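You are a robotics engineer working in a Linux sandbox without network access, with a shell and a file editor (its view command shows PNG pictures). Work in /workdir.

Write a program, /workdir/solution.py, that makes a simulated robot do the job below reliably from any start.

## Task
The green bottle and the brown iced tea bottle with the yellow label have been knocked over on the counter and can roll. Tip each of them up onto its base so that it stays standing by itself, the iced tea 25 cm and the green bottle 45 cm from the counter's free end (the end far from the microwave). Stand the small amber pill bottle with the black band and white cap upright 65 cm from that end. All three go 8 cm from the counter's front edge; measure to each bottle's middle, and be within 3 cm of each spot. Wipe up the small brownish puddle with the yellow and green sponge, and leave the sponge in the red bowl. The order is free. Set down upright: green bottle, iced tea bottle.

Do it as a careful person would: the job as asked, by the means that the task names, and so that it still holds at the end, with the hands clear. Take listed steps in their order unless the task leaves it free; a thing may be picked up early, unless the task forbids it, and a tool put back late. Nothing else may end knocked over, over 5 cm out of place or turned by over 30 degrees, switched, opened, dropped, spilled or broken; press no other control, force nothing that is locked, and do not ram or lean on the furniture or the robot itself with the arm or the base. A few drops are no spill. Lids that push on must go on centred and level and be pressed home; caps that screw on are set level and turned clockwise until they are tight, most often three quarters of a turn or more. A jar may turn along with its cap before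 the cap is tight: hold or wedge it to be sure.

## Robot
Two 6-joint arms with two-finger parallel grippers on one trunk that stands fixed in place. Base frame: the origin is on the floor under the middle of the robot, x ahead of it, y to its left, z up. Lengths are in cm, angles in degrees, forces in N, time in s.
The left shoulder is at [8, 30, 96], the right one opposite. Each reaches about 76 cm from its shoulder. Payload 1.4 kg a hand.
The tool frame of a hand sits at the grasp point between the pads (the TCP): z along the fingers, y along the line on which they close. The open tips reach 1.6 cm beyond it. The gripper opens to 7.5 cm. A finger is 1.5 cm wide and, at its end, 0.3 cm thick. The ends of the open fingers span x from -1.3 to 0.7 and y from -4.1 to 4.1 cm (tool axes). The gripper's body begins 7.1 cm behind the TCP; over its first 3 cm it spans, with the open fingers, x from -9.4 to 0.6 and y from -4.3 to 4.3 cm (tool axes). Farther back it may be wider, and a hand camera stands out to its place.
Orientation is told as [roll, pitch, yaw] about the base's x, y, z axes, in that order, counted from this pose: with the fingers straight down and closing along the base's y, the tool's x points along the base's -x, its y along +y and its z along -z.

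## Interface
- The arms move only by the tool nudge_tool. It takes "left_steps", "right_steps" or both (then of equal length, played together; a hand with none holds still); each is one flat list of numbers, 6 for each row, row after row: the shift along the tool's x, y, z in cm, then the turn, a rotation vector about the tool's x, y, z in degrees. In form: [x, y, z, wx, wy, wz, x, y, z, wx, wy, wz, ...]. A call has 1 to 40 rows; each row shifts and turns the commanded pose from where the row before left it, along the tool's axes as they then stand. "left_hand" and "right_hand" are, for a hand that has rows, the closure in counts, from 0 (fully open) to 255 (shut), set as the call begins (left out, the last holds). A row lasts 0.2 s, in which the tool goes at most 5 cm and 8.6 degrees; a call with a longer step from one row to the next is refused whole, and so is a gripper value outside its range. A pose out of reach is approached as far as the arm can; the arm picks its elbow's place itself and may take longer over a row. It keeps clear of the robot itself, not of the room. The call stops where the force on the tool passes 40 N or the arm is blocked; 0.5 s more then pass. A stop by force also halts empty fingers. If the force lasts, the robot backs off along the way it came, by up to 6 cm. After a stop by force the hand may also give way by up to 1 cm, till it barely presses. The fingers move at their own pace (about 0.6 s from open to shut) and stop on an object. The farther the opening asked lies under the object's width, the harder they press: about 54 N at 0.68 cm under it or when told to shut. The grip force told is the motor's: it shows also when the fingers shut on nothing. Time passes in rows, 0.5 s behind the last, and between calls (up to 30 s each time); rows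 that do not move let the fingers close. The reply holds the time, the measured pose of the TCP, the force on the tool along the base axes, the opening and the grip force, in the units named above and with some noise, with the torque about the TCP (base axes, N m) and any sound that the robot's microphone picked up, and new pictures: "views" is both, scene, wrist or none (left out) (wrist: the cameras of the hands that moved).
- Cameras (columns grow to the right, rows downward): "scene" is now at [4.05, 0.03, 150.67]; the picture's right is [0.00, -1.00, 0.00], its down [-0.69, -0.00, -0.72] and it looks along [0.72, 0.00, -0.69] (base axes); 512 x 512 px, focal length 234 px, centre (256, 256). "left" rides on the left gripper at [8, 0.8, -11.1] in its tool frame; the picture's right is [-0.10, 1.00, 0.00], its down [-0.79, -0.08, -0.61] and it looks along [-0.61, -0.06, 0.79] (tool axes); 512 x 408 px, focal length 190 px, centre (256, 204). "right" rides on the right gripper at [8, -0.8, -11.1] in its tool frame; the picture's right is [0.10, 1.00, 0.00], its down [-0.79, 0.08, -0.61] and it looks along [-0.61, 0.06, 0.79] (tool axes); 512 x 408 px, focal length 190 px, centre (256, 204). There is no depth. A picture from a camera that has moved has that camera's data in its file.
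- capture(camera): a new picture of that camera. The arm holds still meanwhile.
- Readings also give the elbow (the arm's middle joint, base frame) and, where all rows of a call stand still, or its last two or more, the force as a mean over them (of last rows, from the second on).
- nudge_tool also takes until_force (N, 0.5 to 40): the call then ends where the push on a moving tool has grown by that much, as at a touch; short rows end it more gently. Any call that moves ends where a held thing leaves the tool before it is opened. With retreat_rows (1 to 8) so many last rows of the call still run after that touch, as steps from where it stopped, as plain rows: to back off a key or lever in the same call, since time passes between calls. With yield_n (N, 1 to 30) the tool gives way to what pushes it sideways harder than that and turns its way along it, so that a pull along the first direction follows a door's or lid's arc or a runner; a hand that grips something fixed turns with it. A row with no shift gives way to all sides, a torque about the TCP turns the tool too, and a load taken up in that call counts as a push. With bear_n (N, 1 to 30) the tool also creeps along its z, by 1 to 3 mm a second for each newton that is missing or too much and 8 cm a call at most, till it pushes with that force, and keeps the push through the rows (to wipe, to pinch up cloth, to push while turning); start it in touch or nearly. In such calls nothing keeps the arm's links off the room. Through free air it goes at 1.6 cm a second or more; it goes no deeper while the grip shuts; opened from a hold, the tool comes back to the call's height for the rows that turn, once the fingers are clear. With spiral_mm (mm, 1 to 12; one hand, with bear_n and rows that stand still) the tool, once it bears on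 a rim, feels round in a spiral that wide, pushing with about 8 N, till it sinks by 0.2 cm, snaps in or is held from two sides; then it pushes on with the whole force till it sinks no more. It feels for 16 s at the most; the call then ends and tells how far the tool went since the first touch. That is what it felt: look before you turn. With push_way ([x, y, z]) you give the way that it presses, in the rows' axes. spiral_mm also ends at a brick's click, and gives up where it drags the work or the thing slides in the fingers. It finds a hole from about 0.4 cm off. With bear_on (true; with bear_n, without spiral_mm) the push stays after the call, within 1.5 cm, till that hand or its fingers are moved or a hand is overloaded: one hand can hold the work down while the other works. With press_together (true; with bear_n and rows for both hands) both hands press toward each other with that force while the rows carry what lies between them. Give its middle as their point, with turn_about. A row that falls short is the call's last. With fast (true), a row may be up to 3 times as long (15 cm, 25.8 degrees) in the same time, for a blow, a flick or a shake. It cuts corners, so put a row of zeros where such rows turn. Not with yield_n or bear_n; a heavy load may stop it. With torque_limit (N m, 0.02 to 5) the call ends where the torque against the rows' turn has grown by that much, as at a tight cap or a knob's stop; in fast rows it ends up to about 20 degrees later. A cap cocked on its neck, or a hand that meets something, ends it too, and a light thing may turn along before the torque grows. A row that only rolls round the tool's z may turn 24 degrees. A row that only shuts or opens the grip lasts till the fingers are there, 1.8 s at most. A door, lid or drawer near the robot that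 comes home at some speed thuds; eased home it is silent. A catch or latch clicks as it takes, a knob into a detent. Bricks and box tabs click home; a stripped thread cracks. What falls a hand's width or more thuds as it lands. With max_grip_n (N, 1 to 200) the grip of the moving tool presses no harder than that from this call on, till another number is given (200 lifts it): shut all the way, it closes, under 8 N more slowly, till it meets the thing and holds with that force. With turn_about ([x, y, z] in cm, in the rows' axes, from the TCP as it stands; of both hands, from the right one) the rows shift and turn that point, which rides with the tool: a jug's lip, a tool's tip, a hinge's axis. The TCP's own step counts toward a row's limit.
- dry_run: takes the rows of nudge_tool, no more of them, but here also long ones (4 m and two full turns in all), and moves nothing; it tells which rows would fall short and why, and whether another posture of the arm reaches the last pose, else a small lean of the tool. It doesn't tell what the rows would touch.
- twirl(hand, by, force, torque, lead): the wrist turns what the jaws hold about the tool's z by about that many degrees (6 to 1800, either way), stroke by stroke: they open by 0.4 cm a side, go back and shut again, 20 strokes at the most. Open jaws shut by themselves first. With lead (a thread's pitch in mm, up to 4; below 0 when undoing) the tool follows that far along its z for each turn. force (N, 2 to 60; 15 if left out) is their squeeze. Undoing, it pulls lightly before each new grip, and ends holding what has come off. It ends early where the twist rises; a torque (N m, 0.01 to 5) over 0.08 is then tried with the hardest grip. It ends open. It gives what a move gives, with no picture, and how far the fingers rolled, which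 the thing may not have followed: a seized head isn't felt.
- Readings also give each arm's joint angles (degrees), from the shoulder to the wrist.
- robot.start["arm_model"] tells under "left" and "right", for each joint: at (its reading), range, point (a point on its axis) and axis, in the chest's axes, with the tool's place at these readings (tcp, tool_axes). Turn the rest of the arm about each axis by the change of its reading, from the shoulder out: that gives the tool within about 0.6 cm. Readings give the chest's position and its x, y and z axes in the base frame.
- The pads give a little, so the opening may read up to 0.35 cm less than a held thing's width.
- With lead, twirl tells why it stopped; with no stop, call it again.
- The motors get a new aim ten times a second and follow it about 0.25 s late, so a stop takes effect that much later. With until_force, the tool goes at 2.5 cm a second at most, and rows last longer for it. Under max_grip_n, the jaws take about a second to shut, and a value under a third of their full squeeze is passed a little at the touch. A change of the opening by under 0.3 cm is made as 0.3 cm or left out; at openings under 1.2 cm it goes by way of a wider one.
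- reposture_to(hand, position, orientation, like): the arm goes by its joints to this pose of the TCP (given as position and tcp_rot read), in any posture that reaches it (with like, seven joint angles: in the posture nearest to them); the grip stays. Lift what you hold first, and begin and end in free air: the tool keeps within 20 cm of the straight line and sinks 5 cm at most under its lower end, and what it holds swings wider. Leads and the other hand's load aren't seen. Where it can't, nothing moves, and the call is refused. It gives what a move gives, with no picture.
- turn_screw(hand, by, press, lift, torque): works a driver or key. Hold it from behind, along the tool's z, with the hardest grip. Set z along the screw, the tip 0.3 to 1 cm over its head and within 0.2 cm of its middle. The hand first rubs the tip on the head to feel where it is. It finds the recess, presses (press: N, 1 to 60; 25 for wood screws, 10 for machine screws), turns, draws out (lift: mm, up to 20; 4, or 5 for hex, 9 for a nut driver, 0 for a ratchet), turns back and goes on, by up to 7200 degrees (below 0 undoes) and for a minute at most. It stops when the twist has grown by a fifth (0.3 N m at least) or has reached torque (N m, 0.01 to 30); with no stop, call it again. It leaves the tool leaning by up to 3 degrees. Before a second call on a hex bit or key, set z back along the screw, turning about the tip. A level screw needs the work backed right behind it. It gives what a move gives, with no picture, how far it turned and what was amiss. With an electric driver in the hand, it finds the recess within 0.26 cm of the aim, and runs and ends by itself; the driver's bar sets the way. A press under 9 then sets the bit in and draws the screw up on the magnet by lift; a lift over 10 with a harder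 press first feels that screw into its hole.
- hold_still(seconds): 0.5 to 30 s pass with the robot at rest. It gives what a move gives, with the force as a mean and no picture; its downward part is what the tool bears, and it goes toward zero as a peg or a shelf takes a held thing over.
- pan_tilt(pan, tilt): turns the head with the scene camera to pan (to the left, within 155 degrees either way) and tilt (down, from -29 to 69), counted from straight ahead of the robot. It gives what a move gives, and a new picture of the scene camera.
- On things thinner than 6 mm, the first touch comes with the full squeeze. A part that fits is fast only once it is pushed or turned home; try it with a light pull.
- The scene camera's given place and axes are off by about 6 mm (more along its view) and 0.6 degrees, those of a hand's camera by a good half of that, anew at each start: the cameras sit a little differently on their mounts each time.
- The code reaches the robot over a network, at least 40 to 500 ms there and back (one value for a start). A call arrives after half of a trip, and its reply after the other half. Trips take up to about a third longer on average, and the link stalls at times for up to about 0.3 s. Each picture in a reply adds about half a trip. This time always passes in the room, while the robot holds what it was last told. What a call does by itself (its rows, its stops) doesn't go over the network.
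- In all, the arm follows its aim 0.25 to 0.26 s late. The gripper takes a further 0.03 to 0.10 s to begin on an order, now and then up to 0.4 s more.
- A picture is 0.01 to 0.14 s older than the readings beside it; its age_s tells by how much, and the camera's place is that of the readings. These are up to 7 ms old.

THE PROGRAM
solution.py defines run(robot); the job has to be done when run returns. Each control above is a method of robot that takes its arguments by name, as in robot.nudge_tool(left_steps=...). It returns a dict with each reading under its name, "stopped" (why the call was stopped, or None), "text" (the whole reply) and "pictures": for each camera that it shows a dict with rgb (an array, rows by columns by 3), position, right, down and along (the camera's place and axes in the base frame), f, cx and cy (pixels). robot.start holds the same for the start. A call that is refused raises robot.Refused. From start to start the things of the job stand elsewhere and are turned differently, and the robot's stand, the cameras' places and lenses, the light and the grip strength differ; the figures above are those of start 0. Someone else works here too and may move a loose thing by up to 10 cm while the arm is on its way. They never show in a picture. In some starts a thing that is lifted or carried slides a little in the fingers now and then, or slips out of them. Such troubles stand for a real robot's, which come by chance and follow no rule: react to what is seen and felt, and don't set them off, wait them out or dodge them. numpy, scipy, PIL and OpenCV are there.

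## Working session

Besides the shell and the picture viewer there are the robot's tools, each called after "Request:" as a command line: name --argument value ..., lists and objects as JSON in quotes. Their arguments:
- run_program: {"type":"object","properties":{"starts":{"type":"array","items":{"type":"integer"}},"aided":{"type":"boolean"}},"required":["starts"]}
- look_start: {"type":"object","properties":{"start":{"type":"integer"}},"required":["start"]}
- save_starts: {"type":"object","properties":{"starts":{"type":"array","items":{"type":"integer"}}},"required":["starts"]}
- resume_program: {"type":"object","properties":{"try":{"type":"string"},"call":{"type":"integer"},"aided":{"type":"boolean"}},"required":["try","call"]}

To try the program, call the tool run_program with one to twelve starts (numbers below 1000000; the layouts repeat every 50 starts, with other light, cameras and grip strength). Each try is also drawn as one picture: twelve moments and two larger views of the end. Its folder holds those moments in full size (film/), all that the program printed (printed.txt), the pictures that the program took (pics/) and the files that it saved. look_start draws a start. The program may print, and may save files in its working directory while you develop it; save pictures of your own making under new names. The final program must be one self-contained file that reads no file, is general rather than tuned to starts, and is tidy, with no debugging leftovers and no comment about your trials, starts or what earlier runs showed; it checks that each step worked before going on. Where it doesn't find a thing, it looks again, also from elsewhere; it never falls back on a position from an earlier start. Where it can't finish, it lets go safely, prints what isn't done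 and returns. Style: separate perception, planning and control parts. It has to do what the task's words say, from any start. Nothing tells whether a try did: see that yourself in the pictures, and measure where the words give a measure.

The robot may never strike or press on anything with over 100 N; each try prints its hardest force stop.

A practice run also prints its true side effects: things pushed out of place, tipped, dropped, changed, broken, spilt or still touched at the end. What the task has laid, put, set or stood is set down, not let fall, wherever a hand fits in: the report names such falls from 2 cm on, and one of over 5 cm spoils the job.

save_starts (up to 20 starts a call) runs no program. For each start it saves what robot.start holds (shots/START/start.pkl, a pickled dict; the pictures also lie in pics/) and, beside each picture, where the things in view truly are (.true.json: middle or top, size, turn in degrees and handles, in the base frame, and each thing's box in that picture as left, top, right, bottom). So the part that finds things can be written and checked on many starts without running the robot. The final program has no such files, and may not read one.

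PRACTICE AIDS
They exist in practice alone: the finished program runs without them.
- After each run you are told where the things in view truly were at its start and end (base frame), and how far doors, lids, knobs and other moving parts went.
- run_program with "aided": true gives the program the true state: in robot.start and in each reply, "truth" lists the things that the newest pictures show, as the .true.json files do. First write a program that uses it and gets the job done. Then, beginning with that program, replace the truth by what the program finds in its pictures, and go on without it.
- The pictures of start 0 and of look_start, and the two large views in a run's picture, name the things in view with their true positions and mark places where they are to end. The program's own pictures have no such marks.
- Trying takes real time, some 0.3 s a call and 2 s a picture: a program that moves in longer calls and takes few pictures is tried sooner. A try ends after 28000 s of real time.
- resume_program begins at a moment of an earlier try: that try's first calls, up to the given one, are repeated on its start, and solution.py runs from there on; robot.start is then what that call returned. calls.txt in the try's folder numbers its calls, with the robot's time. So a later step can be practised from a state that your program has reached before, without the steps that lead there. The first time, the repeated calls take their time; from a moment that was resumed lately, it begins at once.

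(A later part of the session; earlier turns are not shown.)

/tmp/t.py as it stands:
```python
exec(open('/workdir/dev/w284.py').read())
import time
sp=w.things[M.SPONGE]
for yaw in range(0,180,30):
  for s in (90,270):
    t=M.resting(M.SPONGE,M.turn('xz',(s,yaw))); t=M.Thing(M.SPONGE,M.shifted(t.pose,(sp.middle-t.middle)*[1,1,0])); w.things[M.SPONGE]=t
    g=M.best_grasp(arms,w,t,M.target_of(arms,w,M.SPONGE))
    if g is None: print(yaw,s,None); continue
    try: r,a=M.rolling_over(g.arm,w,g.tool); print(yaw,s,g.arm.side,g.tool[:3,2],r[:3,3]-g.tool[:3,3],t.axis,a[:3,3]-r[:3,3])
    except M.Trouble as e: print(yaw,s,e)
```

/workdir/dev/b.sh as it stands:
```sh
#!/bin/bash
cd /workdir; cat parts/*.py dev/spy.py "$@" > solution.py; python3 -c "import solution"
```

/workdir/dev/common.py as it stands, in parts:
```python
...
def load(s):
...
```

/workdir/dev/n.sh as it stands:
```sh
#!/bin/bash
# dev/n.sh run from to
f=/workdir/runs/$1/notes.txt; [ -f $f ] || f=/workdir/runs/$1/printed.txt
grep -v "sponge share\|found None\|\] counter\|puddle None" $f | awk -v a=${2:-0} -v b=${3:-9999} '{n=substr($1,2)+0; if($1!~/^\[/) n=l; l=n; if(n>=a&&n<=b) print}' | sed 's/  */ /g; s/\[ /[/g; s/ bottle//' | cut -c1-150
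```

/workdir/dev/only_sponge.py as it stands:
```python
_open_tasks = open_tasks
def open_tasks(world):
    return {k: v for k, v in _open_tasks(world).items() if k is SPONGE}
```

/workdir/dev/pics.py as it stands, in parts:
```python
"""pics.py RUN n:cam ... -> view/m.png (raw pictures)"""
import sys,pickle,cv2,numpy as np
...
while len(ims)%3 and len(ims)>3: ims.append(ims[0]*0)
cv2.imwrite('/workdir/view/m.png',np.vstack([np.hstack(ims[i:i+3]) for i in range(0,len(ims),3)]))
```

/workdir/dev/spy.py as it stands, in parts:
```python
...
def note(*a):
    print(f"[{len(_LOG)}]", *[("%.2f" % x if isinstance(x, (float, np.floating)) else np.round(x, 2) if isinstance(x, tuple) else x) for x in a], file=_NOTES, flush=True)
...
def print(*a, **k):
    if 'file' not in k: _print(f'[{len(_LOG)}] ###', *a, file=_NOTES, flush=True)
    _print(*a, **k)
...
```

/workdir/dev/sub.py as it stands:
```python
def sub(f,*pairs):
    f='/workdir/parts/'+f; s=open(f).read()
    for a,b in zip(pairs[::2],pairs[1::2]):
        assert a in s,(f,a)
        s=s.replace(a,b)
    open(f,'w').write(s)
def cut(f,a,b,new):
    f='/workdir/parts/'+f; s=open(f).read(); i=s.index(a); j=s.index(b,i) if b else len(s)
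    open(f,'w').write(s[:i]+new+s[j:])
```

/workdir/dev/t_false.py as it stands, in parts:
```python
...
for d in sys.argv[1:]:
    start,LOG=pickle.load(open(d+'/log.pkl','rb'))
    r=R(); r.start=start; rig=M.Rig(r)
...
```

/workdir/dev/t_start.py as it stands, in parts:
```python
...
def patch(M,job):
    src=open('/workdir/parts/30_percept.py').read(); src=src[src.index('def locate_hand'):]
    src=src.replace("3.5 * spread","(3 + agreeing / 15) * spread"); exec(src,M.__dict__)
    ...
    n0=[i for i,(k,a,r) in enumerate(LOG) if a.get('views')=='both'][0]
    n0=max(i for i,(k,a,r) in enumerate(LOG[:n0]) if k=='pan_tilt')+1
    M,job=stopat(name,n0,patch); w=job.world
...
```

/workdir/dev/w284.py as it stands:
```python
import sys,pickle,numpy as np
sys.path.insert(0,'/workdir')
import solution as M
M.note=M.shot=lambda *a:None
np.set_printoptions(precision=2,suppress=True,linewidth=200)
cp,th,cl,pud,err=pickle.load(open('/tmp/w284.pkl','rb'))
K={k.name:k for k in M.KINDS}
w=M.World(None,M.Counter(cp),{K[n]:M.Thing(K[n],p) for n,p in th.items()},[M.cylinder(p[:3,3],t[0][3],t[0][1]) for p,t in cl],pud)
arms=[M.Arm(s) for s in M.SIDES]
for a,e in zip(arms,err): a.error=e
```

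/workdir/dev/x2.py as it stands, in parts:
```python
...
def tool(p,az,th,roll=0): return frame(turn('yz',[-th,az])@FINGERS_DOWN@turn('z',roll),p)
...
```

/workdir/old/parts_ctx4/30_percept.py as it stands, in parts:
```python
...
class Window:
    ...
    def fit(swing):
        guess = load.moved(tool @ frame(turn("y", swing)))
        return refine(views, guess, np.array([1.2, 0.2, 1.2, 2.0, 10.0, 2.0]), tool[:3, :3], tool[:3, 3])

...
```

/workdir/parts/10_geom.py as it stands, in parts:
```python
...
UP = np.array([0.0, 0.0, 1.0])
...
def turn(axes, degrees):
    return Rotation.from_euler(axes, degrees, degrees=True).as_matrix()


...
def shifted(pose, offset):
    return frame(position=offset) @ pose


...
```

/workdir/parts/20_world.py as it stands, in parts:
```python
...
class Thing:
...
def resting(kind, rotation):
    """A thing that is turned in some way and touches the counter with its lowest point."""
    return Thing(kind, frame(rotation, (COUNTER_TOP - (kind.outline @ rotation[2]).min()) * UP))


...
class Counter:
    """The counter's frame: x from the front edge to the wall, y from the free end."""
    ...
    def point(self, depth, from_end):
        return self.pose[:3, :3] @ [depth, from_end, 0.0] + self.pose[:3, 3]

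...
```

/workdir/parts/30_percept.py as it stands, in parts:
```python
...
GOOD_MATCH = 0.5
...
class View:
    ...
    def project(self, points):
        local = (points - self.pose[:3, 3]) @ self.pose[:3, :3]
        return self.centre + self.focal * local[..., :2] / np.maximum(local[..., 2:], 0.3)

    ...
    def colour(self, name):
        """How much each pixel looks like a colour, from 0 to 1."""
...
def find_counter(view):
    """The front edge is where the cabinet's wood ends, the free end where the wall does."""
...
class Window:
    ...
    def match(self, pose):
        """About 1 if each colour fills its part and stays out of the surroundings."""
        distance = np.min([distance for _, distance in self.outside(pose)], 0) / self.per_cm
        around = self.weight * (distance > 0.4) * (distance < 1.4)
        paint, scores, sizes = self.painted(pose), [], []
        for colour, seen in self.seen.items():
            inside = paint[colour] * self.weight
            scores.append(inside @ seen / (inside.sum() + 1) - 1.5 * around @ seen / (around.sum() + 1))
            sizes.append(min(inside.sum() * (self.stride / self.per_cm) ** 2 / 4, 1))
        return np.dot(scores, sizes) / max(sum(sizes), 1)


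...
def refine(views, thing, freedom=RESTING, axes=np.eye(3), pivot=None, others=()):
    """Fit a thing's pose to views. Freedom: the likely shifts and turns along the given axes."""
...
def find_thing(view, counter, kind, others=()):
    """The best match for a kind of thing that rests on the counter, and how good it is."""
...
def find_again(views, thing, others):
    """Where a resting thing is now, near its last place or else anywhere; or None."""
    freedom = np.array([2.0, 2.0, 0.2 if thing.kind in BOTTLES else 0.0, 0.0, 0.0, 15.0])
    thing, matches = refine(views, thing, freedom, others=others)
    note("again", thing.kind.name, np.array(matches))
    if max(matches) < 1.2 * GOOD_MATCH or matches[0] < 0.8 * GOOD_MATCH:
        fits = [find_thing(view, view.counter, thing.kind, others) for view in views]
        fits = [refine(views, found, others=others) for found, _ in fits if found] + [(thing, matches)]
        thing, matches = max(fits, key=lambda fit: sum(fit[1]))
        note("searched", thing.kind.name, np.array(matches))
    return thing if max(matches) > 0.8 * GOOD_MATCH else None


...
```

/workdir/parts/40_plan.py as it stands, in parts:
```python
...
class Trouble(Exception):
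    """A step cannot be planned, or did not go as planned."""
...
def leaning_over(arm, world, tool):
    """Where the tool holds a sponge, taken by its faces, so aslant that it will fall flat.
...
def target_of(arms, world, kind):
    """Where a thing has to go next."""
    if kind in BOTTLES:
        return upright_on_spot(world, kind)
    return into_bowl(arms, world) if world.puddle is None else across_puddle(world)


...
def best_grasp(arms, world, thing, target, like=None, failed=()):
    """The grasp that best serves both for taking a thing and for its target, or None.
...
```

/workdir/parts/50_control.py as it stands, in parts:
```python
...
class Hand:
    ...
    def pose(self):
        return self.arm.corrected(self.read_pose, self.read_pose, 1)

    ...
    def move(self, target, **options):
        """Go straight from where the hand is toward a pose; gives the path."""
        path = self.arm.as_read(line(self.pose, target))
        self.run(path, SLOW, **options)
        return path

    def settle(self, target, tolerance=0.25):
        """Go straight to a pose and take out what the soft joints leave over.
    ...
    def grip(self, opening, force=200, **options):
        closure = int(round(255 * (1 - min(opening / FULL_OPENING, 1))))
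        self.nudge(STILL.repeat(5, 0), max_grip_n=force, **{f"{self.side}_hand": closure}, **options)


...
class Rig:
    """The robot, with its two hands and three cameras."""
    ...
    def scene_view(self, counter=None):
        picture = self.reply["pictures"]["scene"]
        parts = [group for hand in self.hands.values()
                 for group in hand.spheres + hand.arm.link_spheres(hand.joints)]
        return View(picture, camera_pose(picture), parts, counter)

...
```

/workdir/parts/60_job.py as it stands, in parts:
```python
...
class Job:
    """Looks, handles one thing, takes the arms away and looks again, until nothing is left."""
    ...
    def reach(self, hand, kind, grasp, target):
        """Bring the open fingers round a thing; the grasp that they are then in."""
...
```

```bash
cd /workdir/dev; export OMP_NUM_THREADS=1; python3 - <<'E'
from sub import *
sub('30_percept.py','''            sizes.append(min(inside.sum() * (self.stride / self.per_cm) ** 2 / 4, 1))
''','''            area = inside[paint[colour] > 0.9].sum() * (self.stride / self.per_cm) ** 2
            sizes.append(min(area / 4, 1))
''','''        fits = [refine(views, found, others=others) for found, _ in fits if found] + [(thing, matches)]
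        thing, matches = max(fits, key=lambda fit: sum(fit[1]))
''','''        fits = [refine(views, found, others=others) for found, match in fits if match > GOOD_MATCH]
        thing, matches = max(fits + [(thing, matches)], key=lambda fit: sum(fit[1]))
''')
E
cat > x5.py <<'E'
MOST_MOVES = 6
_take = Job.take
def take(self, hand, kind, grasp, target):
    if getattr(self, 'probed', False):
        return _take(self, hand, kind, grasp, target)
    self.probed = True
    grasp = self.reach(hand, kind, grasp, target)
    note('probe', grasp.tool[:3, 1], grasp.tool[:3, 2], hand.pose[:3, 3] - grasp.tool[:3, 3])
    low = grasp.tool[:3, 1] * (1 if grasp.tool[2, 1] > 0 else -1) * [1, 1, 0]
    hand.settle(shifted(grasp.tool, 3.3 * UP), 0.4)
    hand.settle(shifted(grasp.tool, 3.3 * UP + 0.7 * low), 0.2)
    hand.move(shifted(grasp.tool, 0.7 * low))
    hand.grip(0, 7)
    note('  probe', hand.width)
    raise Trouble('probed')
Job.take = take
E
cd ..; dev/b.sh dev/only_sponge.py dev/x5.py; sed -i 's/r,a=M.rolling_over(g.arm,w,g.tool); print(yaw,s,g.arm.side,g.tool\[:3,2\],r\[:3,3\]-g.tool\[:3,3\],t.axis,a\[:3,3\]-r\[:3,3\])/r=M.leaning_over(g.arm,w,g.tool); print(yaw,s,g.arm.side,g.tool[:3,2],g.tool[:3,3]-t.middle,r[:3,3]-g.tool[:3,3],t.axis,r[:3,1])/' /tmp/t.py; python3 /tmp/t.py; cat > /tmp/t2.py <<'E'
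exec(open('/workdir/dev/w284.py').read())
t=w.things[M.SPONGE]; g=M.best_grasp(arms,w,t,M.target_of(arms,w,M.SPONGE)); y=g.tool[:3,1]; print(y,(g.tool[:3,3]-t.middle)@(y*[1,1,0])*np.sign(y[2]))
n=f=0
for x in (5,6.5,8,12):
  for fe in (78,86,96):
    for yaw in range(0,360,30):
      t=M.resting(M.SPONGE,M.turn('xz',(90,yaw))); t=M.Thing(M.SPONGE,M.shifted(t.pose,(w.counter.point(x,fe)-t.middle)*[1,1,0])); w.things[M.SPONGE]=t
      if yaw>=180 and x!=6.5: continue
      g=M.best_grasp(arms,w,t,M.target_of(arms,w,M.SPONGE)); n+=1
      try:
        if g is None: print(x,fe,yaw,'no grasp')
        else: M.leaning_over(g.arm,w,g.tool)
      except M.Trouble as e: print(x,fe,yaw,e,g.tool[:3,2])
print(n)
E
time python3 /tmp/t2.py
```

```text
0 90 left [ 0.71  0.   -0.71] [0.  0.  2.1] [ 0.    4.46 -0.63] [ 0. -1.  0.] [ 0.    0.64 -0.77]
0 270 left [ 0.71 -0.   -0.71] [0.  0.  2.1] [ 0.    4.46 -0.63] [ 0.  1. -0.] [ 0.    0.64 -0.77]
30 90 left [ 0.61  0.35 -0.71] [0.  0.  2.1] [-2.23  3.86 -0.63] [ 0.5  -0.87  0.  ] [-0.32  0.56 -0.77]
30 270 left [ 0.61  0.35 -0.71] [0.  0.  2.1] [-2.23  3.86 -0.63] [-0.5   0.87 -0.  ] [-0.32  0.56 -0.77]
60 90 left [ 0.46  0.54 -0.7 ] [0.33 0.96 2.4 ] [-4.    2.31 -0.89] [ 0.87 -0.5   0.  ] [-0.51  0.4  -0.76]
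60 270 left [ 0.46  0.54 -0.7 ] [0.33 0.96 2.4 ] [-4.    2.31 -0.89] [-0.87  0.5  -0.  ] [-0.51  0.4  -0.76]
90 90 left [ 0.18 -0.69 -0.7 ] [-0.29  0.    2.7 ] [-4.81  0.   -1.07] [ 1. -0.  0.] [0.64 0.09 0.76]
90 270 left [ 0.18 -0.69 -0.7 ] [-0.29  0.    2.7 ] [-4.81  0.   -1.07] [-1.  0. -0.] [0.64 0.09 0.76]
120 90 left [ 0.35 -0.61 -0.71] [0.  0.  2.1] [-3.86 -2.23 -0.63] [0.87 0.5  0.  ] [0.56 0.32 0.77]
120 270 left [ 0.35 -0.61 -0.71] [0.  0.  2.1] [-3.86 -2.23 -0.63] [-0.87 -0.5  -0.  ] [0.56 0.32 0.77]
150 90 left [ 0.61 -0.35 -0.71] [0.  0.  2.1] [ 1.77  3.07 -0.63] [0.5  0.87 0.  ] [0.32 0.56 0.77]
150 270 left [ 0.61 -0.35 -0.71] [0.  0.  2.1] [ 2.23  3.86 -0.63] [-0.5  -0.87 -0.  ] [ 0.32  0.56 -0.77]
[ 0.98 -0.05  0.17] -0.5465903228352322
90
real	2m33.850s
user	2m33.489s
sys	0m0.324s
```

Request:
run_program --starts '[284,105,121,141,132,145,165,147,334,355,371,391]' --aided true

```text
start 284: the program ran to its end; ended at 418 s after 140 calls; force stops 0; side effects: none; picture: runs/021_start284/film.png
truly, at the start (base frame, cm): pill bottle middle [57.5, 15.0, 98.6], turned 0.0 degrees; counter top top [68.5, 7.0, 92.5], turned 0.0 degrees; green bottle middle [54.7, -13.4, 95.2], turned -88.0 degrees; iced tea bottle middle [44.2, -32.1, 95.8], turned -87.0 degrees; sponge middle [44.8, 20.5, 94.1]; red bowl middle [75.8, 9.1, 95.5], turned -111.0 degrees; lid middle [34.5, -32.6, 95.8], turned -87.0 degrees; pill bottle cap middle [57.5, 15.0, 104.4], turned 0.0 degrees; second counter drawer middle [55.3, 33.0, 77.3], slid to 0.0 (shut 0.0, open 40.0); green bottle cap middle [47.6, -13.4, 95.2], turned -88.0 degrees; top counter drawer middle [55.3, -27.0, 77.3], slid to 0.0 (shut 0.0, open 40.0)
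truly, at the end (base frame, cm): pill bottle middle [57.5, 15.0, 98.6], turned 0.0 degrees; counter top top [68.5, 7.0, 92.5], turned 0.0 degrees; green bottle middle [54.7, -13.4, 95.2], turned -88.0 degrees; iced tea bottle middle [44.2, -32.1, 95.8], turned -87.0 degrees; sponge middle [76.1, 9.1, 96.5]; red bowl middle [75.8, 9.1, 95.5], turned -111.0 degrees; lid middle [34.5, -32.6, 95.8], turned -87.0 degrees
truly, parts that move: second counter drawer slides from 0 (shut) to 400 (open) mm: 0 at the start, 0 to 0 on the way, 0 at the end; top counter drawer slides from 0 (shut) to 400 (open) mm: 0 at the start, 0 to 0 on the way, 0 at the end
Starting over with the sponge: probed
The job is done.

start 105: the program ran to its end; ended at 320 s after 126 calls; force stops 0; side effects: none; picture: runs/021_start105/film.png
truly, at the start (base frame, cm): pill bottle middle [57.5, 25.0, 98.6], turned 0.0 degrees; counter top top [68.5, 17.0, 92.5], turned 0.0 degrees; green bottle middle [54.7, -3.4, 95.2], turned -88.0 degrees; iced tea bottle middle [44.2, -22.1, 95.8], turned -87.0 degrees; sponge middle [41.1, 37.6, 94.1]; red bowl middle [79.9, 18.6, 95.5], turned -54.0 degrees; lid middle [34.5, -22.6, 95.8], turned -87.0 degrees; pill bottle cap middle [57.5, 25.0, 104.4], turned 0.0 degrees; second counter drawer middle [55.3, 43.0, 77.3], slid to 0.0 (shut 0.0, open 40.0); green bottle cap middle [47.6, -3.4, 95.2], turned -88.0 degrees
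truly, at the end (base frame, cm): pill bottle middle [57.5, 25.0, 98.6], turned 0.0 degrees; counter top top [68.5, 17.0, 92.5], turned 0.0 degrees; green bottle middle [54.7, -3.4, 95.2], turned -88.0 degrees; iced tea bottle middle [44.2, -22.1, 95.8], turned -87.0 degrees; sponge middle [79.1, 18.6, 96.7]; red bowl middle [79.9, 18.6, 95.5], turned -54.0 degrees
truly, parts that move: second counter drawer slides from 0 (shut) to 400 (open) mm: 0 at the start, 0 to 0 on the way, 0 at the end
Starting over with the sponge: probed
The job is done.

start 121: the program ran to its end; ended at 280 s after 102 calls; force stops 0; side effects: none; picture: runs/021_start121/film.png
truly, at the start (base frame, cm): pill bottle middle [52.5, 30.0, 98.6], turned 0.0 degrees; counter top top [63.5, 22.0, 92.5], turned 0.0 degrees; green bottle middle [49.7, 1.6, 95.2], turned -88.0 degrees; iced tea bottle middle [39.2, -17.1, 95.8], turned -87.0 degrees; sponge middle [42.1, 41.3, 94.1]; red bowl middle [70.3, 39.9, 95.5], turned 32.0 degrees; pill bottle cap middle [52.5, 30.0, 104.4], turned 0.0 degrees; lid middle [29.5, -17.6, 95.8], turned -87.0 degrees; green bottle cap middle [42.6, 1.6, 95.2], turned -88.0 degrees; second counter drawer middle [50.3, 48.0, 77.3], slid to 0.0 (shut 0.0, open 40.0)
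truly, at the end (base frame, cm): pill bottle middle [52.5, 30.0, 98.6], turned 0.0 degrees; counter top top [63.5, 22.0, 92.5], turned 0.0 degrees; green bottle middle [49.7, 1.6, 95.2], turned -88.0 degrees; iced tea bottle middle [39.2, -17.1, 95.8], turned -87.0 degrees; sponge middle [70.3, 39.8, 96.3]; red bowl middle [70.3, 39.9, 95.5], turned 32.0 degrees
truly, parts that move: second counter drawer slides from 0 (shut) to 400 (open) mm: 0 at the start, 0 to 0 on the way, 0 at the end
Starting over with the sponge: probed
The job is done.

start 141: the program ran to its end; ended at 308 s after 107 calls; force stops 0; side effects: none; picture: runs/021_start141/film.png
truly, at the start (base frame, cm): pill bottle middle [57.5, 5.0, 98.6], turned 0.0 degrees; counter top top [68.5, -3.0, 92.5], turned 0.0 degrees; green bottle middle [54.7, -23.4, 95.2], turned -88.0 degrees; iced tea bottle middle [44.2, -42.1, 95.8], turned -87.0 degrees; sponge middle [39.8, 26.4, 94.1]; red bowl middle [76.9, -7.0, 95.5], turned -165.0 degrees; lid middle [34.5, -42.6, 95.8], turned -87.0 degrees; green bottle cap middle [47.6, -23.4, 95.2], turned -88.0 degrees; second counter drawer middle [55.3, 23.0, 77.3], slid to 0.0 (shut 0.0, open 40.0); pill bottle cap middle [57.5, 5.0, 104.4], turned 0.0 degrees; top counter drawer middle [55.3, -37.0, 77.3], slid to 0.0 (shut 0.0, open 40.0)
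truly, at the end (base frame, cm): pill bottle middle [57.5, 5.0, 98.6], turned 0.0 degrees; counter top top [68.5, -3.0, 92.5], turned 0.0 degrees; green bottle middle [54.7, -23.4, 95.2], turned -88.0 degrees; iced tea bottle middle [44.2, -42.1, 95.8], turned -87.0 degrees; sponge middle [76.2, -7.0, 96.7]; red bowl middle [76.9, -7.0, 95.5], turned -166.0 degrees; lid middle [34.5, -42.6, 95.8], turned -87.0 degrees
truly, parts that move: second counter drawer slides from 0 (shut) to 400 (open) mm: 0 at the start, 0 to 0 on the way, 0 at the end; top counter drawer slides from 0 (shut) to 400 (open) mm: 0 at the start, 0 to 0 on the way, 0 at the end; soup can ring pull turns from 0 (shut) to 90 (open) degrees: -0 at the start, -0 to -0 on the way, -0 at the end
Starting over with the sponge: probed
The job is done.

start 132: the program ran to its end; ended at 353 s after 117 calls; force stops 0; side effects: none; picture: runs/021_start132/film.png
truly, at the start (base frame, cm): pill bottle middle [52.5, 10.0, 98.6], turned 0.0 degrees; counter top top [63.5, 2.0, 92.5], turned 0.0 degrees; green bottle middle [49.7, -18.4, 95.2], turned -88.0 degrees; iced tea bottle middle [39.2, -37.1, 95.8], turned -87.0 degrees; sponge middle [33.9, 22.0, 94.1]; red bowl middle [76.2, 9.7, 95.5], turned 124.0 degrees; lid middle [29.5, -37.6, 95.8], turned -87.0 degrees; pill bottle cap middle [52.5, 10.0, 104.4], turned 0.0 degrees; second counter drawer middle [50.3, 28.0, 77.3], slid to 0.0 (shut 0.0, open 40.0); green bottle cap middle [42.6, -18.4, 95.2], turned -88.0 degrees; top counter drawer middle [50.3, -32.0, 77.3], slid to 0.0 (shut 0.0, open 40.0)
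truly, at the end (base frame, cm): pill bottle middle [52.5, 10.0, 98.6], turned 0.0 degrees; counter top top [63.5, 2.0, 92.5], turned 0.0 degrees; green bottle middle [49.7, -18.4, 95.2], turned -88.0 degrees; iced tea bottle middle [39.2, -37.1, 95.8], turned -87.0 degrees; sponge middle [76.2, 9.7, 96.3]; red bowl middle [76.2, 9.7, 95.5], turned 124.0 degrees; lid middle [29.5, -37.6, 95.8], turned -87.0 degrees
truly, parts that move: second counter drawer slides from 0 (shut) to 400 (open) mm: 0 at the start, 0 to 0 on the way, 0 at the end; top counter drawer slides from 0 (shut) to 400 (open) mm: 0 at the start, 0 to 0 on the way, 0 at the end; soup can ring pull turns from 0 (shut) to 90 (open) degrees: -0 at the start, -0 to -0 on the way, -0 at the end
Starting over with the sponge: probed
The job is done.

start 145: the program ran to its end; ended at 325 s after 114 calls; force stops 0; side effects: none; picture: runs/021_start145/film.png
truly, at the start (base frame, cm): pill bottle middle [57.5, 25.0, 98.6], turned 0.0 degrees; counter top top [68.5, 17.0, 92.5], turned 0.0 degrees; green bottle middle [54.7, -3.4, 95.2], turned -88.0 degrees; iced tea bottle middle [44.2, -22.1, 95.8], turned -87.0 degrees; sponge middle [37.1, 28.7, 94.1]; red bowl middle [70.0, 28.6, 95.5], turned -91.0 degrees; lid middle [34.5, -22.6, 95.8], turned -87.0 degrees; pill bottle cap middle [57.5, 25.0, 104.4], turned 0.0 degrees; second counter drawer middle [55.3, 43.0, 77.3], slid to 0.0 (shut 0.0, open 40.0); green bottle cap middle [47.6, -3.4, 95.2], turned -88.0 degrees
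truly, at the end (base frame, cm): pill bottle middle [57.5, 25.0, 98.6], turned 0.0 degrees; counter top top [68.5, 17.0, 92.5], turned 0.0 degrees; green bottle middle [54.7, -3.4, 95.2], turned -88.0 degrees; iced tea bottle middle [44.2, -22.1, 95.8], turned -87.0 degrees; sponge middle [70.1, 28.6, 96.3]; red bowl middle [70.0, 28.6, 95.5], turned -91.0 degrees
truly, parts that move: second counter drawer slides from 0 (shut) to 400 (open) mm: 0 at the start, 0 to 0 on the way, 0 at the end
Starting over with the sponge: probed
The job is done.

start 165: the program ran to its end; ended at 107 s after 35 calls; force stops 0; side effects: sponge was laid on the spill, not wiped over it; picture: runs/021_start165/film.png
truly, at the start (base frame, cm): pill bottle middle [57.5, 25.0, 98.6], turned 0.0 degrees; counter top top [68.5, 17.0, 92.5], turned 0.0 degrees; green bottle middle [54.7, -3.4, 95.2], turned -88.0 degrees; iced tea bottle middle [44.2, -22.1, 95.8], turned -87.0 degrees; sponge middle [40.3, 47.3, 94.1]; red bowl middle [72.2, 23.9, 95.5], turned 41.0 degrees; pill bottle cap middle [57.5, 25.0, 104.4], turned 0.0 degrees; lid middle [34.5, -22.6, 95.8], turned -87.0 degrees; second counter drawer middle [55.3, 43.0, 77.3], slid to 0.0 (shut 0.0, open 40.0); green bottle cap middle [47.6, -3.4, 95.2], turned -88.0 degrees
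truly, at the end (base frame, cm): pill bottle middle [57.5, 25.0, 98.6], turned 0.0 degrees; counter top top [68.5, 17.0, 92.5], turned 0.0 degrees; green bottle middle [54.7, -3.4, 95.2], turned -88.0 degrees; iced tea bottle middle [44.2, -22.1, 95.8], turned -87.0 degrees; sponge middle [39.7, 47.6, 95.8]; red bowl middle [72.2, 23.9, 95.5], turned 41.0 degrees
truly, parts that move: second counter drawer slides from 0 (shut) to 400 (open) mm: 0 at the start, 0 to 0 on the way, 0 at the end
Starting over with the sponge: probed
Not done: the puddle is not wiped up, and the sponge is not put away

start 147: the program ran to its end; ended at 360 s after 126 calls; force stops 0; side effects: none; picture: runs/021_start147/film.png
truly, at the start (base frame, cm): pill bottle middle [57.5, 5.0, 98.6], turned 0.0 degrees; counter top top [68.5, -3.0, 92.5], turned 0.0 degrees; green bottle middle [54.7, -23.4, 95.2], turned -88.0 degrees; iced tea bottle middle [44.2, -42.1, 95.8], turned -87.0 degrees; sponge middle [38.6, 32.0, 94.1]; red bowl middle [73.7, 6.8, 95.5], turned -138.0 degrees; lid middle [34.5, -42.6, 95.8], turned -87.0 degrees; green bottle cap middle [47.6, -23.4, 95.2], turned -88.0 degrees; second counter drawer middle [55.3, 23.0, 77.3], slid to 0.0 (shut 0.0, open 40.0); pill bottle cap middle [57.5, 5.0, 104.4], turned 0.0 degrees; top counter drawer middle [55.3, -37.0, 77.3], slid to 0.0 (shut 0.0, open 40.0)
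truly, at the end (base frame, cm): pill bottle middle [57.5, 5.0, 98.6], turned 0.0 degrees; counter top top [68.5, -3.0, 92.5], turned 0.0 degrees; green bottle middle [54.7, -23.4, 95.2], turned -88.0 degrees; iced tea bottle middle [44.2, -42.1, 95.8], turned -87.0 degrees; sponge middle [74.3, 6.5, 96.9]; red bowl middle [72.8, 6.8, 95.5], turned -139.0 degrees; lid middle [34.5, -42.6, 95.8], turned -87.0 degrees
truly, parts that move: second counter drawer slides from 0 (shut) to 400 (open) mm: 0 at the start, 0 to 0 on the way, 0 at the end; top counter drawer slides from 0 (shut) to 400 (open) mm: 0 at the start, 0 to 0 on the way, 0 at the end; soup can ring pull turns from 0 (shut) to 90 (open) degrees: -0 at the start, -0 to -0 on the way, -0 at the end
Starting over with the sponge: probed
The job is done.

start 334: the program ran to its end; ended at 708 s after 247 calls; force stops 0; side effects: none; picture: runs/021_start334/film.png
truly, at the start (base frame, cm): pill bottle middle [57.5, 15.0, 98.6], turned 0.0 degrees; counter top top [68.5, 7.0, 92.5], turned 0.0 degrees; green bottle middle [54.7, -13.4, 95.2], turned -88.0 degrees; iced tea bottle middle [44.2, -32.1, 95.8], turned -87.0 degrees; sponge middle [44.8, 20.5, 94.1]; red bowl middle [75.8, 9.1, 95.5], turned -111.0 degrees; lid middle [34.5, -32.6, 95.8], turned -87.0 degrees; pill bottle cap middle [57.5, 15.0, 104.4], turned 0.0 degrees; second counter drawer middle [55.3, 33.0, 77.3], slid to 0.0 (shut 0.0, open 40.0); green bottle cap middle [47.6, -13.4, 95.2], turned -88.0 degrees; top counter drawer middle [55.3, -27.0, 77.3], slid to 0.0 (shut 0.0, open 40.0)
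truly, at the end (base frame, cm): pill bottle middle [57.5, 15.0, 98.6], turned 0.0 degrees; counter top top [68.5, 7.0, 92.5], turned 0.0 degrees; green bottle middle [54.7, -13.4, 95.2], turned -88.0 degrees; iced tea bottle middle [44.2, -32.1, 95.8], turned -87.0 degrees; sponge middle [75.9, 9.2, 96.4]; red bowl middle [75.8, 9.1, 95.5], turned -111.0 degrees; lid middle [34.5, -32.6, 95.8], turned -87.0 degrees
truly, parts that move: second counter drawer slides from 0 (shut) to 400 (open) mm: 0 at the start, 0 to 0 on the way, 0 at the end; top counter drawer slides from 0 (shut) to 400 (open) mm: 0 at the start, 0 to 0 on the way, 0 at the end
Starting over with the sponge: probed
The job is done.

start 355: the program ran to its end; ended at 356 s after 124 calls; force stops 0; side effects: none; picture: runs/021_start355/film.png
truly, at the start (base frame, cm): pill bottle middle [57.5, 25.0, 98.6], turned 0.0 degrees; counter top top [68.5, 17.0, 92.5], turned 0.0 degrees; green bottle middle [54.7, -3.4, 95.2], turned -88.0 degrees; iced tea bottle middle [44.2, -22.1, 95.8], turned -87.0 degrees; sponge middle [41.1, 37.6, 94.1]; red bowl middle [79.9, 18.6, 95.5], turned -54.0 degrees; lid middle [34.5, -22.6, 95.8], turned -87.0 degrees; pill bottle cap middle [57.5, 25.0, 104.4], turned 0.0 degrees; second counter drawer middle [55.3, 43.0, 77.3], slid to 0.0 (shut 0.0, open 40.0); green bottle cap middle [47.6, -3.4, 95.2], turned -88.0 degrees
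truly, at the end (base frame, cm): pill bottle middle [57.5, 25.0, 98.6], turned 0.0 degrees; counter top top [68.5, 17.0, 92.5], turned 0.0 degrees; green bottle middle [54.7, -3.4, 95.2], turned -88.0 degrees; iced tea bottle middle [44.2, -22.1, 95.8], turned -87.0 degrees; sponge middle [78.0, 19.0, 97.0]; red bowl middle [79.8, 18.6, 95.5], turned -56.0 degrees
truly, parts that move: second counter drawer slides from 0 (shut) to 400 (open) mm: 0 at the start, 0 to 0 on the way, 0 at the end
Starting over with the sponge: probed
The job is done.

start 371: the program ran to its end; ended at 283 s after 107 calls; force stops 0; side effects: none; picture: runs/021_start371/film.png
truly, at the start (base frame, cm): pill bottle middle [52.5, 30.0, 98.6], turned 0.0 degrees; counter top top [63.5, 22.0, 92.5], turned 0.0 degrees; green bottle middle [49.7, 1.6, 95.2], turned -88.0 degrees; iced tea bottle middle [39.2, -17.1, 95.8], turned -87.0 degrees; sponge middle [42.1, 41.3, 94.1]; red bowl middle [70.3, 39.9, 95.5], turned 32.0 degrees; pill bottle cap middle [52.5, 30.0, 104.4], turned 0.0 degrees; lid middle [29.5, -17.6, 95.8], turned -87.0 degrees; green bottle cap middle [42.6, 1.6, 95.2], turned -88.0 degrees; second counter drawer middle [50.3, 48.0, 77.3], slid to 0.0 (shut 0.0, open 40.0)
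truly, at the end (base frame, cm): pill bottle middle [52.5, 30.0, 98.6], turned 0.0 degrees; counter top top [63.5, 22.0, 92.5], turned 0.0 degrees; green bottle middle [49.7, 1.6, 95.2], turned -88.0 degrees; iced tea bottle middle [39.2, -17.1, 95.8], turned -87.0 degrees; sponge middle [70.3, 39.8, 96.3]; red bowl middle [70.3, 39.9, 95.5], turned 32.0 degrees
truly, parts that move: second counter drawer slides from 0 (shut) to 400 (open) mm: 0 at the start, 0 to 0 on the way, 0 at the end
Starting over with the sponge: probed
The job is done.

start 391: the program ran to its end; ended at 362 s after 132 calls; force stops 0; side effects: none; picture: runs/021_start391/film.png
truly, at the start (base frame, cm): pill bottle middle [57.5, 5.0, 98.6], turned 0.0 degrees; counter top top [68.5, -3.0, 92.5], turned 0.0 degrees; green bottle middle [54.7, -23.4, 95.2], turned -88.0 degrees; iced tea bottle middle [44.2, -42.1, 95.8], turned -87.0 degrees; sponge middle [39.8, 26.4, 94.1]; red bowl middle [76.9, -7.0, 95.5], turned -165.0 degrees; lid middle [34.5, -42.6, 95.8], turned -87.0 degrees; green bottle cap middle [47.6, -23.4, 95.2], turned -88.0 degrees; pill bottle cap middle [57.5, 5.0, 104.4], turned 0.0 degrees; second counter drawer middle [55.3, 23.0, 77.3], slid to 0.0 (shut 0.0, open 40.0); top counter drawer middle [55.3, -37.0, 77.3], slid to 0.0 (shut 0.0, open 40.0)
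truly, at the end (base frame, cm): pill bottle middle [57.5, 5.0, 98.6], turned 0.0 degrees; counter top top [68.5, -3.0, 92.5], turned 0.0 degrees; green bottle middle [54.7, -23.4, 95.2], turned -88.0 degrees; iced tea bottle middle [44.2, -42.1, 95.8], turned -87.0 degrees; sponge middle [76.9, -7.0, 96.3]; red bowl middle [76.9, -7.0, 95.5], turned -165.0 degrees; lid middle [34.5, -42.6, 95.8], turned -87.0 degrees
truly, parts that move: second counter drawer slides from 0 (shut) to 400 (open) mm: 0 at the start, 0 to 0 on the way, 0 at the end; top counter drawer slides from 0 (shut) to 400 (open) mm: 0 at the start, 0 to 0 on the way, 0 at the end; soup can ring pull turns from 0 (shut) to 90 (open) degrees: -0 at the start, -0 to -0 on the way, -0 at the end
Starting over with the sponge: probed
The job is done.
```

```bash
cd /workdir; for r in runs/021*; do echo "$(basename $r) $(grep '  probe\|gripped\|rolled\|wiped' $r/notes.txt | awk '{printf "%s:%s ",substr($2,1,1),($2=="wiped"?"":$3)}') | $(grep 'puddle' $r/notes.txt | awk '{printf "%s ",$3}')"; done; dev/n.sh 021_start165 20 99 | grep -v "found [gipr]"; dev/n.sh 021_start334 20 999 | grep "grasp\|found sponge\|puddle\|wiped\|down\|###" | head -70
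```

```text
021_start105 p:4.26 r:2.48 g:5.17 w: w: w: w: g:4.51  | [56.22 [55.78 [56.11 None None 
021_start121 p:3.67 g:5.02 w: w: w: w: g:5.53  | [57.67 [56.67 None None 
021_start132 p:2.68 r:2.59 g:4.88 w: w: w: w: g:4.54  | [58.89 [59. [59. [59.22 None None 
021_start141 p:1.24 g:4.78 w: w: w: w: g:5.28  | [59.33 [58.11 None None 
021_start145 p:2.67 g:5.02 w: w: w: w: w: g:5.36  | [61.78 [62.56 None None 
021_start147 p:2.50 g:5.12 w: w: w: w: w: g:4.10  | [60.56 [61.11 None None 
021_start165 p:2.80 #:Not  | [58.22 [57.89 [57.89 [57.89 [57.89 Not 
021_start284 p:2.82 r:2.52 g:5.30 w: w: w: w: w: g:5.41  | [59.33 [65.33 [65.33 [65.33 [65.33 [65.33 None None 
021_start334 p:3.74 r:2.37 g:4.85 w: w: w: w: w: g:5.18 w: w: w: w: g:5.40 w: w: w: w: g:5.29  | [57.33 [63.44 [63.44 [67.89 [67.89 [67.89 [67.89 [ [ [ [53.78 None None 
021_start355 p:4.75 r:2.48 g:4.75 w: w: w: w: g:4.75  | [57.89 [58. [58.44 None None 
021_start371 p:3.03 g:4.86 w: w: w: w: g:5.49  | [59.33 [56.11 None None 
021_start391 p:3.48 r:2.23 g:4.80 w: w: w: w: g:4.60  | [56. [56.56 [55.67 None None 
[24] probe 2.80
[24] ### Starting over with the sponge: probed
[28] found sponge 0.45 [57.24 25.2 1.55] [0. 0. -1.]
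[28] found sponge 0.45 [57.24 25.2 1.55] [0. 0. -1.]
[28] puddle [57.89 25.05 89.48 0. ]
[30] found sponge 0.40 [56.44 26.16 1.55] [0. 0. -1.]
[30] found sponge 0.40 [56.44 26.16 1.55] [0. 0. -1.]
[30] puddle [57.89 25.05 89.48 0. ]
[32] found sponge 0.43 [43.37 136.68 1.55] [0. -0. -1.]
[32] found sponge 0.43 [43.37 136.68 1.55] [0. -0. -1.]
[32] puddle [57.89 25.05 89.48 0. ]
[34] look left [-0.1 -5.1 55. 79.6 90.6 -59.9] [0.63 1.13]
[35] found sponge 0.51 [60.86 6.42 1.55] [0. 0. -1.]
[35] puddle [57.89 25.05 89.48 0. ]
[35] ### Not done: the puddle is not wiped up, and the sponge is not put away
[22] ### Starting over with the sponge: probed
[26] found sponge 0.44 [58.34 24.12 1.55] [-0. -0. -1.]
[26] found sponge 0.44 [58.34 24.12 1.55] [-0. -0. -1.]
[26] puddle [63.44 25.48 90.88 0. ]
[28] found sponge 0.73 [10.33 81.22 3. ] [-0.99 0.14 -0. ]
[28] puddle [63.44 25.48 90.88 0. ]
[47] found sponge 0.45 [58.37 23.86 1.55] [0. 0. -1.]
[47] found sponge 0.45 [58.37 23.86 1.55] [0. 0. -1.]
[47] puddle [67.89 12.04 83.44 0. ]
[49] found sponge 0.43 [58. 24.43 1.55] [0. 0. -1.]
[49] found sponge 0.43 [58. 24.43 1.55] [0. 0. -1.]
[49] puddle [67.89 12.04 83.44 0. ]
[51] found sponge 0.49 [9.28 82.08 1.55] [0. -0. -1.]
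[51] found sponge 0.49 [9.28 82.08 1.55] [0. -0. -1.]
[51] puddle [67.89 12.04 83.44 0. ]
[54] found sponge 0.88 [9.28 82.04 1.55] [0. -0. -1.]
[54] puddle [67.89 12.04 83.44 0. ]
[54] grasp sponge left 1.08 [41.97 19.95 95.3 ] [0.12 -0.36 -0.93]
[71] down [0.25 -0.21 0.13] 4.85
[72] wiped [-0.13 -0.82 0.08] 4.85 11.27 [8.4, -2.4, 4.6]
[77] down [0.05 -0.5 0.03] 4.85
[78] wiped [-0.2 -1.13 0.03] 4.85 14.32 [6.3, -1.8, 4.3]
[83] down [0.08 -0.32 0.03] 4.85
[84] wiped [-0.01 -1.11 -0.06] 4.85 14.35 [4.8, -0.3, 4.6]
[90] down [0.27 -0.48 -0.13] 4.85
[91] wiped [0.21 -1.22 -0.09] 4.85 14.35 [3.6, 1.5, 4.3]
[97] down [0.29 -0.42 -0.16] 4.85
[98] wiped [0.3 -1.21 -0.07] 4.85 10.31 [5.1, 1.6, 4.7]
[107] down [0.46 0.22 -0.37] 4.85
[112] found sponge 0.42 [58.27 23.74 1.55] [0. 0. -1.]
[112] found sponge 0.42 [58.27 23.74 1.55] [0. 0. -1.]
[112] puddle [56.67 9.89 102.74 0. ]
[114] found sponge 0.43 [57.58 24.84 1.55] [-0. -0. -1.]
[114] found sponge 0.43 [57.58 24.84 1.55] [-0. -0. -1.]
[114] puddle [56.67 9.89 102.74 0. ]
[116] found sponge 0.58 [7.71 100.13 1.55] [-0. -0. -1.]
[116] puddle [56.67 9.89 102.74 0. ]
[116] grasp sponge left 1.98 [40.81 38.92 94.7 ] [0.5 -0. -0.87]
[134] down [-0.04 0.18 -0.43] 4.88
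[135] wiped [-0.04 0.56 -0.4 ] 4.88 13.34 [6.7, 0.6, 5.2]
[142] down [0.36 0.13 -0.48] 4.88
[143] wiped [0.24 0.55 -0.41] 4.88 13.35 [2.5, 0.9, 3.6]
[150] down [0.4 0.23 -0.49] 4.88
[151] wiped [0.44 0.73 -0.46] 4.88 14.69 [4.6, 1.8, 5.3]
[158] down [0.36 0.16 -0.44] 4.88
[159] wiped [0.45 0.72 -0.46] 4.88 14.68 [5.0, 0.9, 4.7]
[167] down [0.53 -0.07 -0.49] 4.88
[172] found sponge 0.51 [7.91 84.73 1.55] [0. -0. -1.]
[172] puddle [53.78 26.05 91.12 0. ]
[172] grasp sponge left 1.75 [41.1 23.51 94.7 ] [0.71 0. -0.71]
[188] down [0.57 0.21 -0.08] 5.11
[189] wiped [0.35 0.41 -0.24] 5.11 13.00 [5.6, 0.9, 3.8]
[196] down [0.59 0. -0.07] 5.11
[197] wiped [0.69 0.26 -0.28] 5.11 14.03 [5.7, 0.2, 3.4]
[204] down [0.58 -0.05 -0.07] 5.11
[205] wiped [0.79 0.16 -0.29] 5.11 14.03 [6.0, 1.3, 4.1]
[213] down [0.76 0.07 -0.19] 5.11
[214] wiped [0.57 0.31 -0.3 ] 5.11 12.28 [6.0, 0.1, 3.8]
[223] down [0.52 -0.11 -0.3 ] 5.11
[228] found sponge 0.87 [11.71 84.86 1.55] [-0. -0. -1.]
[228] grasp sponge left -0.34 [41.92 23.88 94.7 ] [0.94 -0.06 -0.34]
[247] found sponge 0.80 [47.09 70.41 1.55] [0. 0. -1.]
[247] ### The job is done.
```

```bash
cd /workdir; export OMP_NUM_THREADS=1; cat > dev/t_sp.py <<'E'
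import sys; sys.path.insert(0,'/workdir/dev')
import pickle,glob,cv2,numpy as np
np.set_printoptions(precision=2,suppress=True,linewidth=200)
sys.path.insert(0,'/workdir'); import solution as M
M.note=M.shot=lambda *a:None
class R: pass
cases=[]
for d in sorted(glob.glob('/workdir/runs/02[01]*')):
    start,LOG=pickle.load(open(d+'/log.pkl','rb')); r=R(); r.start=start; rig=M.Rig(r); last=None;n=0
    for i,(k,a,x) in enumerate(LOG):
        if k!='pan_tilt' or i<10: continue
        t=[t for t in x.get('truth') or [] if t.get('name')=='sponge']
        if not t or t[0]['centre'][0]>62 or (last is not None and np.linalg.norm(np.subtract(t[0]['centre'],last))<1.5): continue
        last=t[0]['centre']; rig.reply=x; c=M.find_counter(rig.scene_view())
        if c is None: continue
        cases.append((d[-12:],i+1,{k:v for k,v in x.items()},t[0],c.pose))
pickle.dump(cases,open('/tmp/sp_cases.pkl','wb')); print(len(cases))
E
python3 dev/t_sp.py; cat > dev/t_sp2.py <<'E'
import sys; sys.path.insert(0,'/workdir/dev')
import pickle,glob,cv2,numpy as np
np.set_printoptions(precision=2,suppress=True,linewidth=200)
sys.path.insert(0,'/workdir'); import solution as M
M.note=M.shot=lambda *a:None
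class R: pass
tiles=[]
for name,i,x,t,cp in pickle.load(open('/tmp/sp_cases.pkl','rb')):
    if name[:3]=='020' and t['top_z']<96 and not name.endswith('284'): continue
    r=R(); r.start=x; rig=M.Rig(r); c=M.Counter(cp); v=rig.scene_view(c)
    th,m=M.find_thing(v,c,M.SPONGE); ok=np.linalg.norm(th.middle-t['centre'])
    px=v.project(np.array(t['centre'])).astype(int); s=np.s_[px[1]-24:px[1]+24,px[0]-30:px[0]+30]
    top=v.project(np.array([*t['centre'][:2],t['top_z']])).astype(int)
    print(name,i,t['top_z'],'%.2f %.1f'%(m,ok),th.axis,np.array([a[top[1],top[0]] for a in v.hsv]),x['pictures']['scene']['rgb'][top[1]][top[0]])
    if m<0.75:
        raw=np.array(x['pictures']['scene']['rgb'],'u1')[s][...,::-1]; mp=np.uint8(255*np.dstack([v.colour('white'),v.colour('scourer'),v.colour('yellow')])[s])
        im=cv2.resize(np.hstack([raw,mp]),None,fx=3,fy=3,interpolation=cv2.INTER_NEAREST); cv2.putText(im,f'{name} {i} {m:.2f}',(2,12),0,.45,(255,255,0),1); tiles.append(im)
while len(tiles)%4: tiles.append(tiles[0]*0)
cv2.imwrite('/workdir/view/m.png',np.vstack([np.hstack(tiles[i:i+4]) for i in range(0,len(tiles),4)]))
E
python3 dev/t_sp2.py
```

```text
54
020_start141 32 99.0 0.69 1.3 [-0.93  0.37 -0.  ] [51.57  0.47  3.03] [248 234 129]
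020_start284 31 99.0 0.39 74.8 [ 0.  0. -1.] [67.5   0.46  1.72] [147 161  87]
020_start284 45 95.7 0.72 1.0 [ 0. -0. -1.] [55.79  0.45  2.81] [255 255 144]
021_start105 28 99.0 0.74 1.0 [-0.98  0.2  -0.  ] [50.8   0.41  3.15] [249 235 146]
021_start105 48 95.7 0.76 1.1 [ 0. -0. -1.] [51.27  0.48  3.15] [249 233 129]
021_start105 104 95.7 0.86 1.1 [-0. -0. -1.] [47.62  0.54  2.96] [234 212 108]
021_start121 29 95.7 0.85 0.6 [0. 0. 1.] [130.77   0.34   1.48] [ 82 118  80]
021_start121 79 95.7 0.85 0.7 [0. 0. 1.] [127.91   0.35   1.24] [68 99 65]
021_start132 24 99.0 0.40 82.5 [-0. -0. -1.] [54.25  0.42  3.26] [255 230 127]
021_start132 41 95.7 0.84 0.2 [ 0. -0. -1.] [52.3   0.47  3.18] [249 220 114]
021_start132 94 95.7 0.86 0.4 [ 0.  0. -1.] [50.67  0.54  2.95] [231 199  92]
021_start141 24 95.7 0.89 1.2 [0. 0. 1.] [132.99   0.4    1.36] [ 67 112  75]
021_start141 82 95.7 0.90 1.2 [0. 0. 1.] [127.61   0.35   1.19] [63 98 66]
021_start145 25 95.7 0.84 0.5 [0. 0. 1.] [129.11   0.38   1.41] [ 70 119  84]
021_start145 91 95.7 0.86 0.6 [0. 0. 1.] [129.49   0.33   1.31] [ 70 110  82]
021_start147 26 95.7 0.90 1.9 [0. 0. 1.] [131.45   0.39   1.39] [ 61 101  66]
021_start147 101 95.7 0.90 1.9 [0. 0. 1.] [126.06   0.36   1.17] [54 85 55]
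021_start165 28 99.0 0.45 88.1 [ 0.  0. -1.] [46.17  0.34  2.42] [222 214 159]
021_start284 26 99.0 0.38 74.9 [ 0.  0. -1.] [71.65  0.57  1.23] [ 99 115  49]
021_start284 51 95.7 0.61 0.8 [ 0. -0. -1.] [56.91  0.43  2.78] [255 255 149]
021_start284 118 95.7 0.75 1.1 [-0. -0. -1.] [53.03  0.52  2.77] [254 244 124]
021_start334 26 99.0 0.44 75.1 [-0. -0. -1.] [62.96  0.35  2.74] [250 238 150]
021_start334 47 95.7 0.45 76.6 [ 0.  0. -1.] [61.97  0.35  2.7 ] [250 237 149]
021_start334 112 95.7 0.42 92.0 [ 0.  0. -1.] [60.52  0.36  2.72] [253 239 148]
021_start334 172 95.7 0.51 0.7 [ 0. -0. -1.] [59.88  0.37  2.69] [252 236 143]
021_start334 228 95.7 0.87 0.5 [-0. -0. -1.] [53.65  0.46  2.65] [248 221 120]
021_start355 25 99.0 0.71 1.2 [-1.    0.09 -0.  ] [53.41  0.32  3.2 ] [253 255 176]
021_start355 40 95.7 0.69 0.7 [ 0.  0. -1.] [54.07  0.45  3.03] [242 239 138]
021_start355 102 95.7 0.77 1.0 [ 0. -0. -1.] [48.9   0.52  2.96] [234 221 117]
021_start371 30 95.7 0.87 0.6 [0. 0. 1.] [130.13   0.34   1.39] [ 83 132  95]
021_start371 84 95.7 0.86 0.6 [0. 0. 1.] [128.17   0.28   1.28] [ 83 121  92]
021_start391 28 99.0 0.73 0.6 [-0.98  0.19 -0.  ] [48.73  0.53  3.31] [241 216 112]
021_start391 44 95.7 0.93 0.3 [ 0.  0. -1.] [50.69  0.52  3.26] [240 217 113]
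021_start391 105 95.7 0.89 0.2 [ 0. -0. -1.] [48.64  0.55  3.  ] [221 195  99]
```

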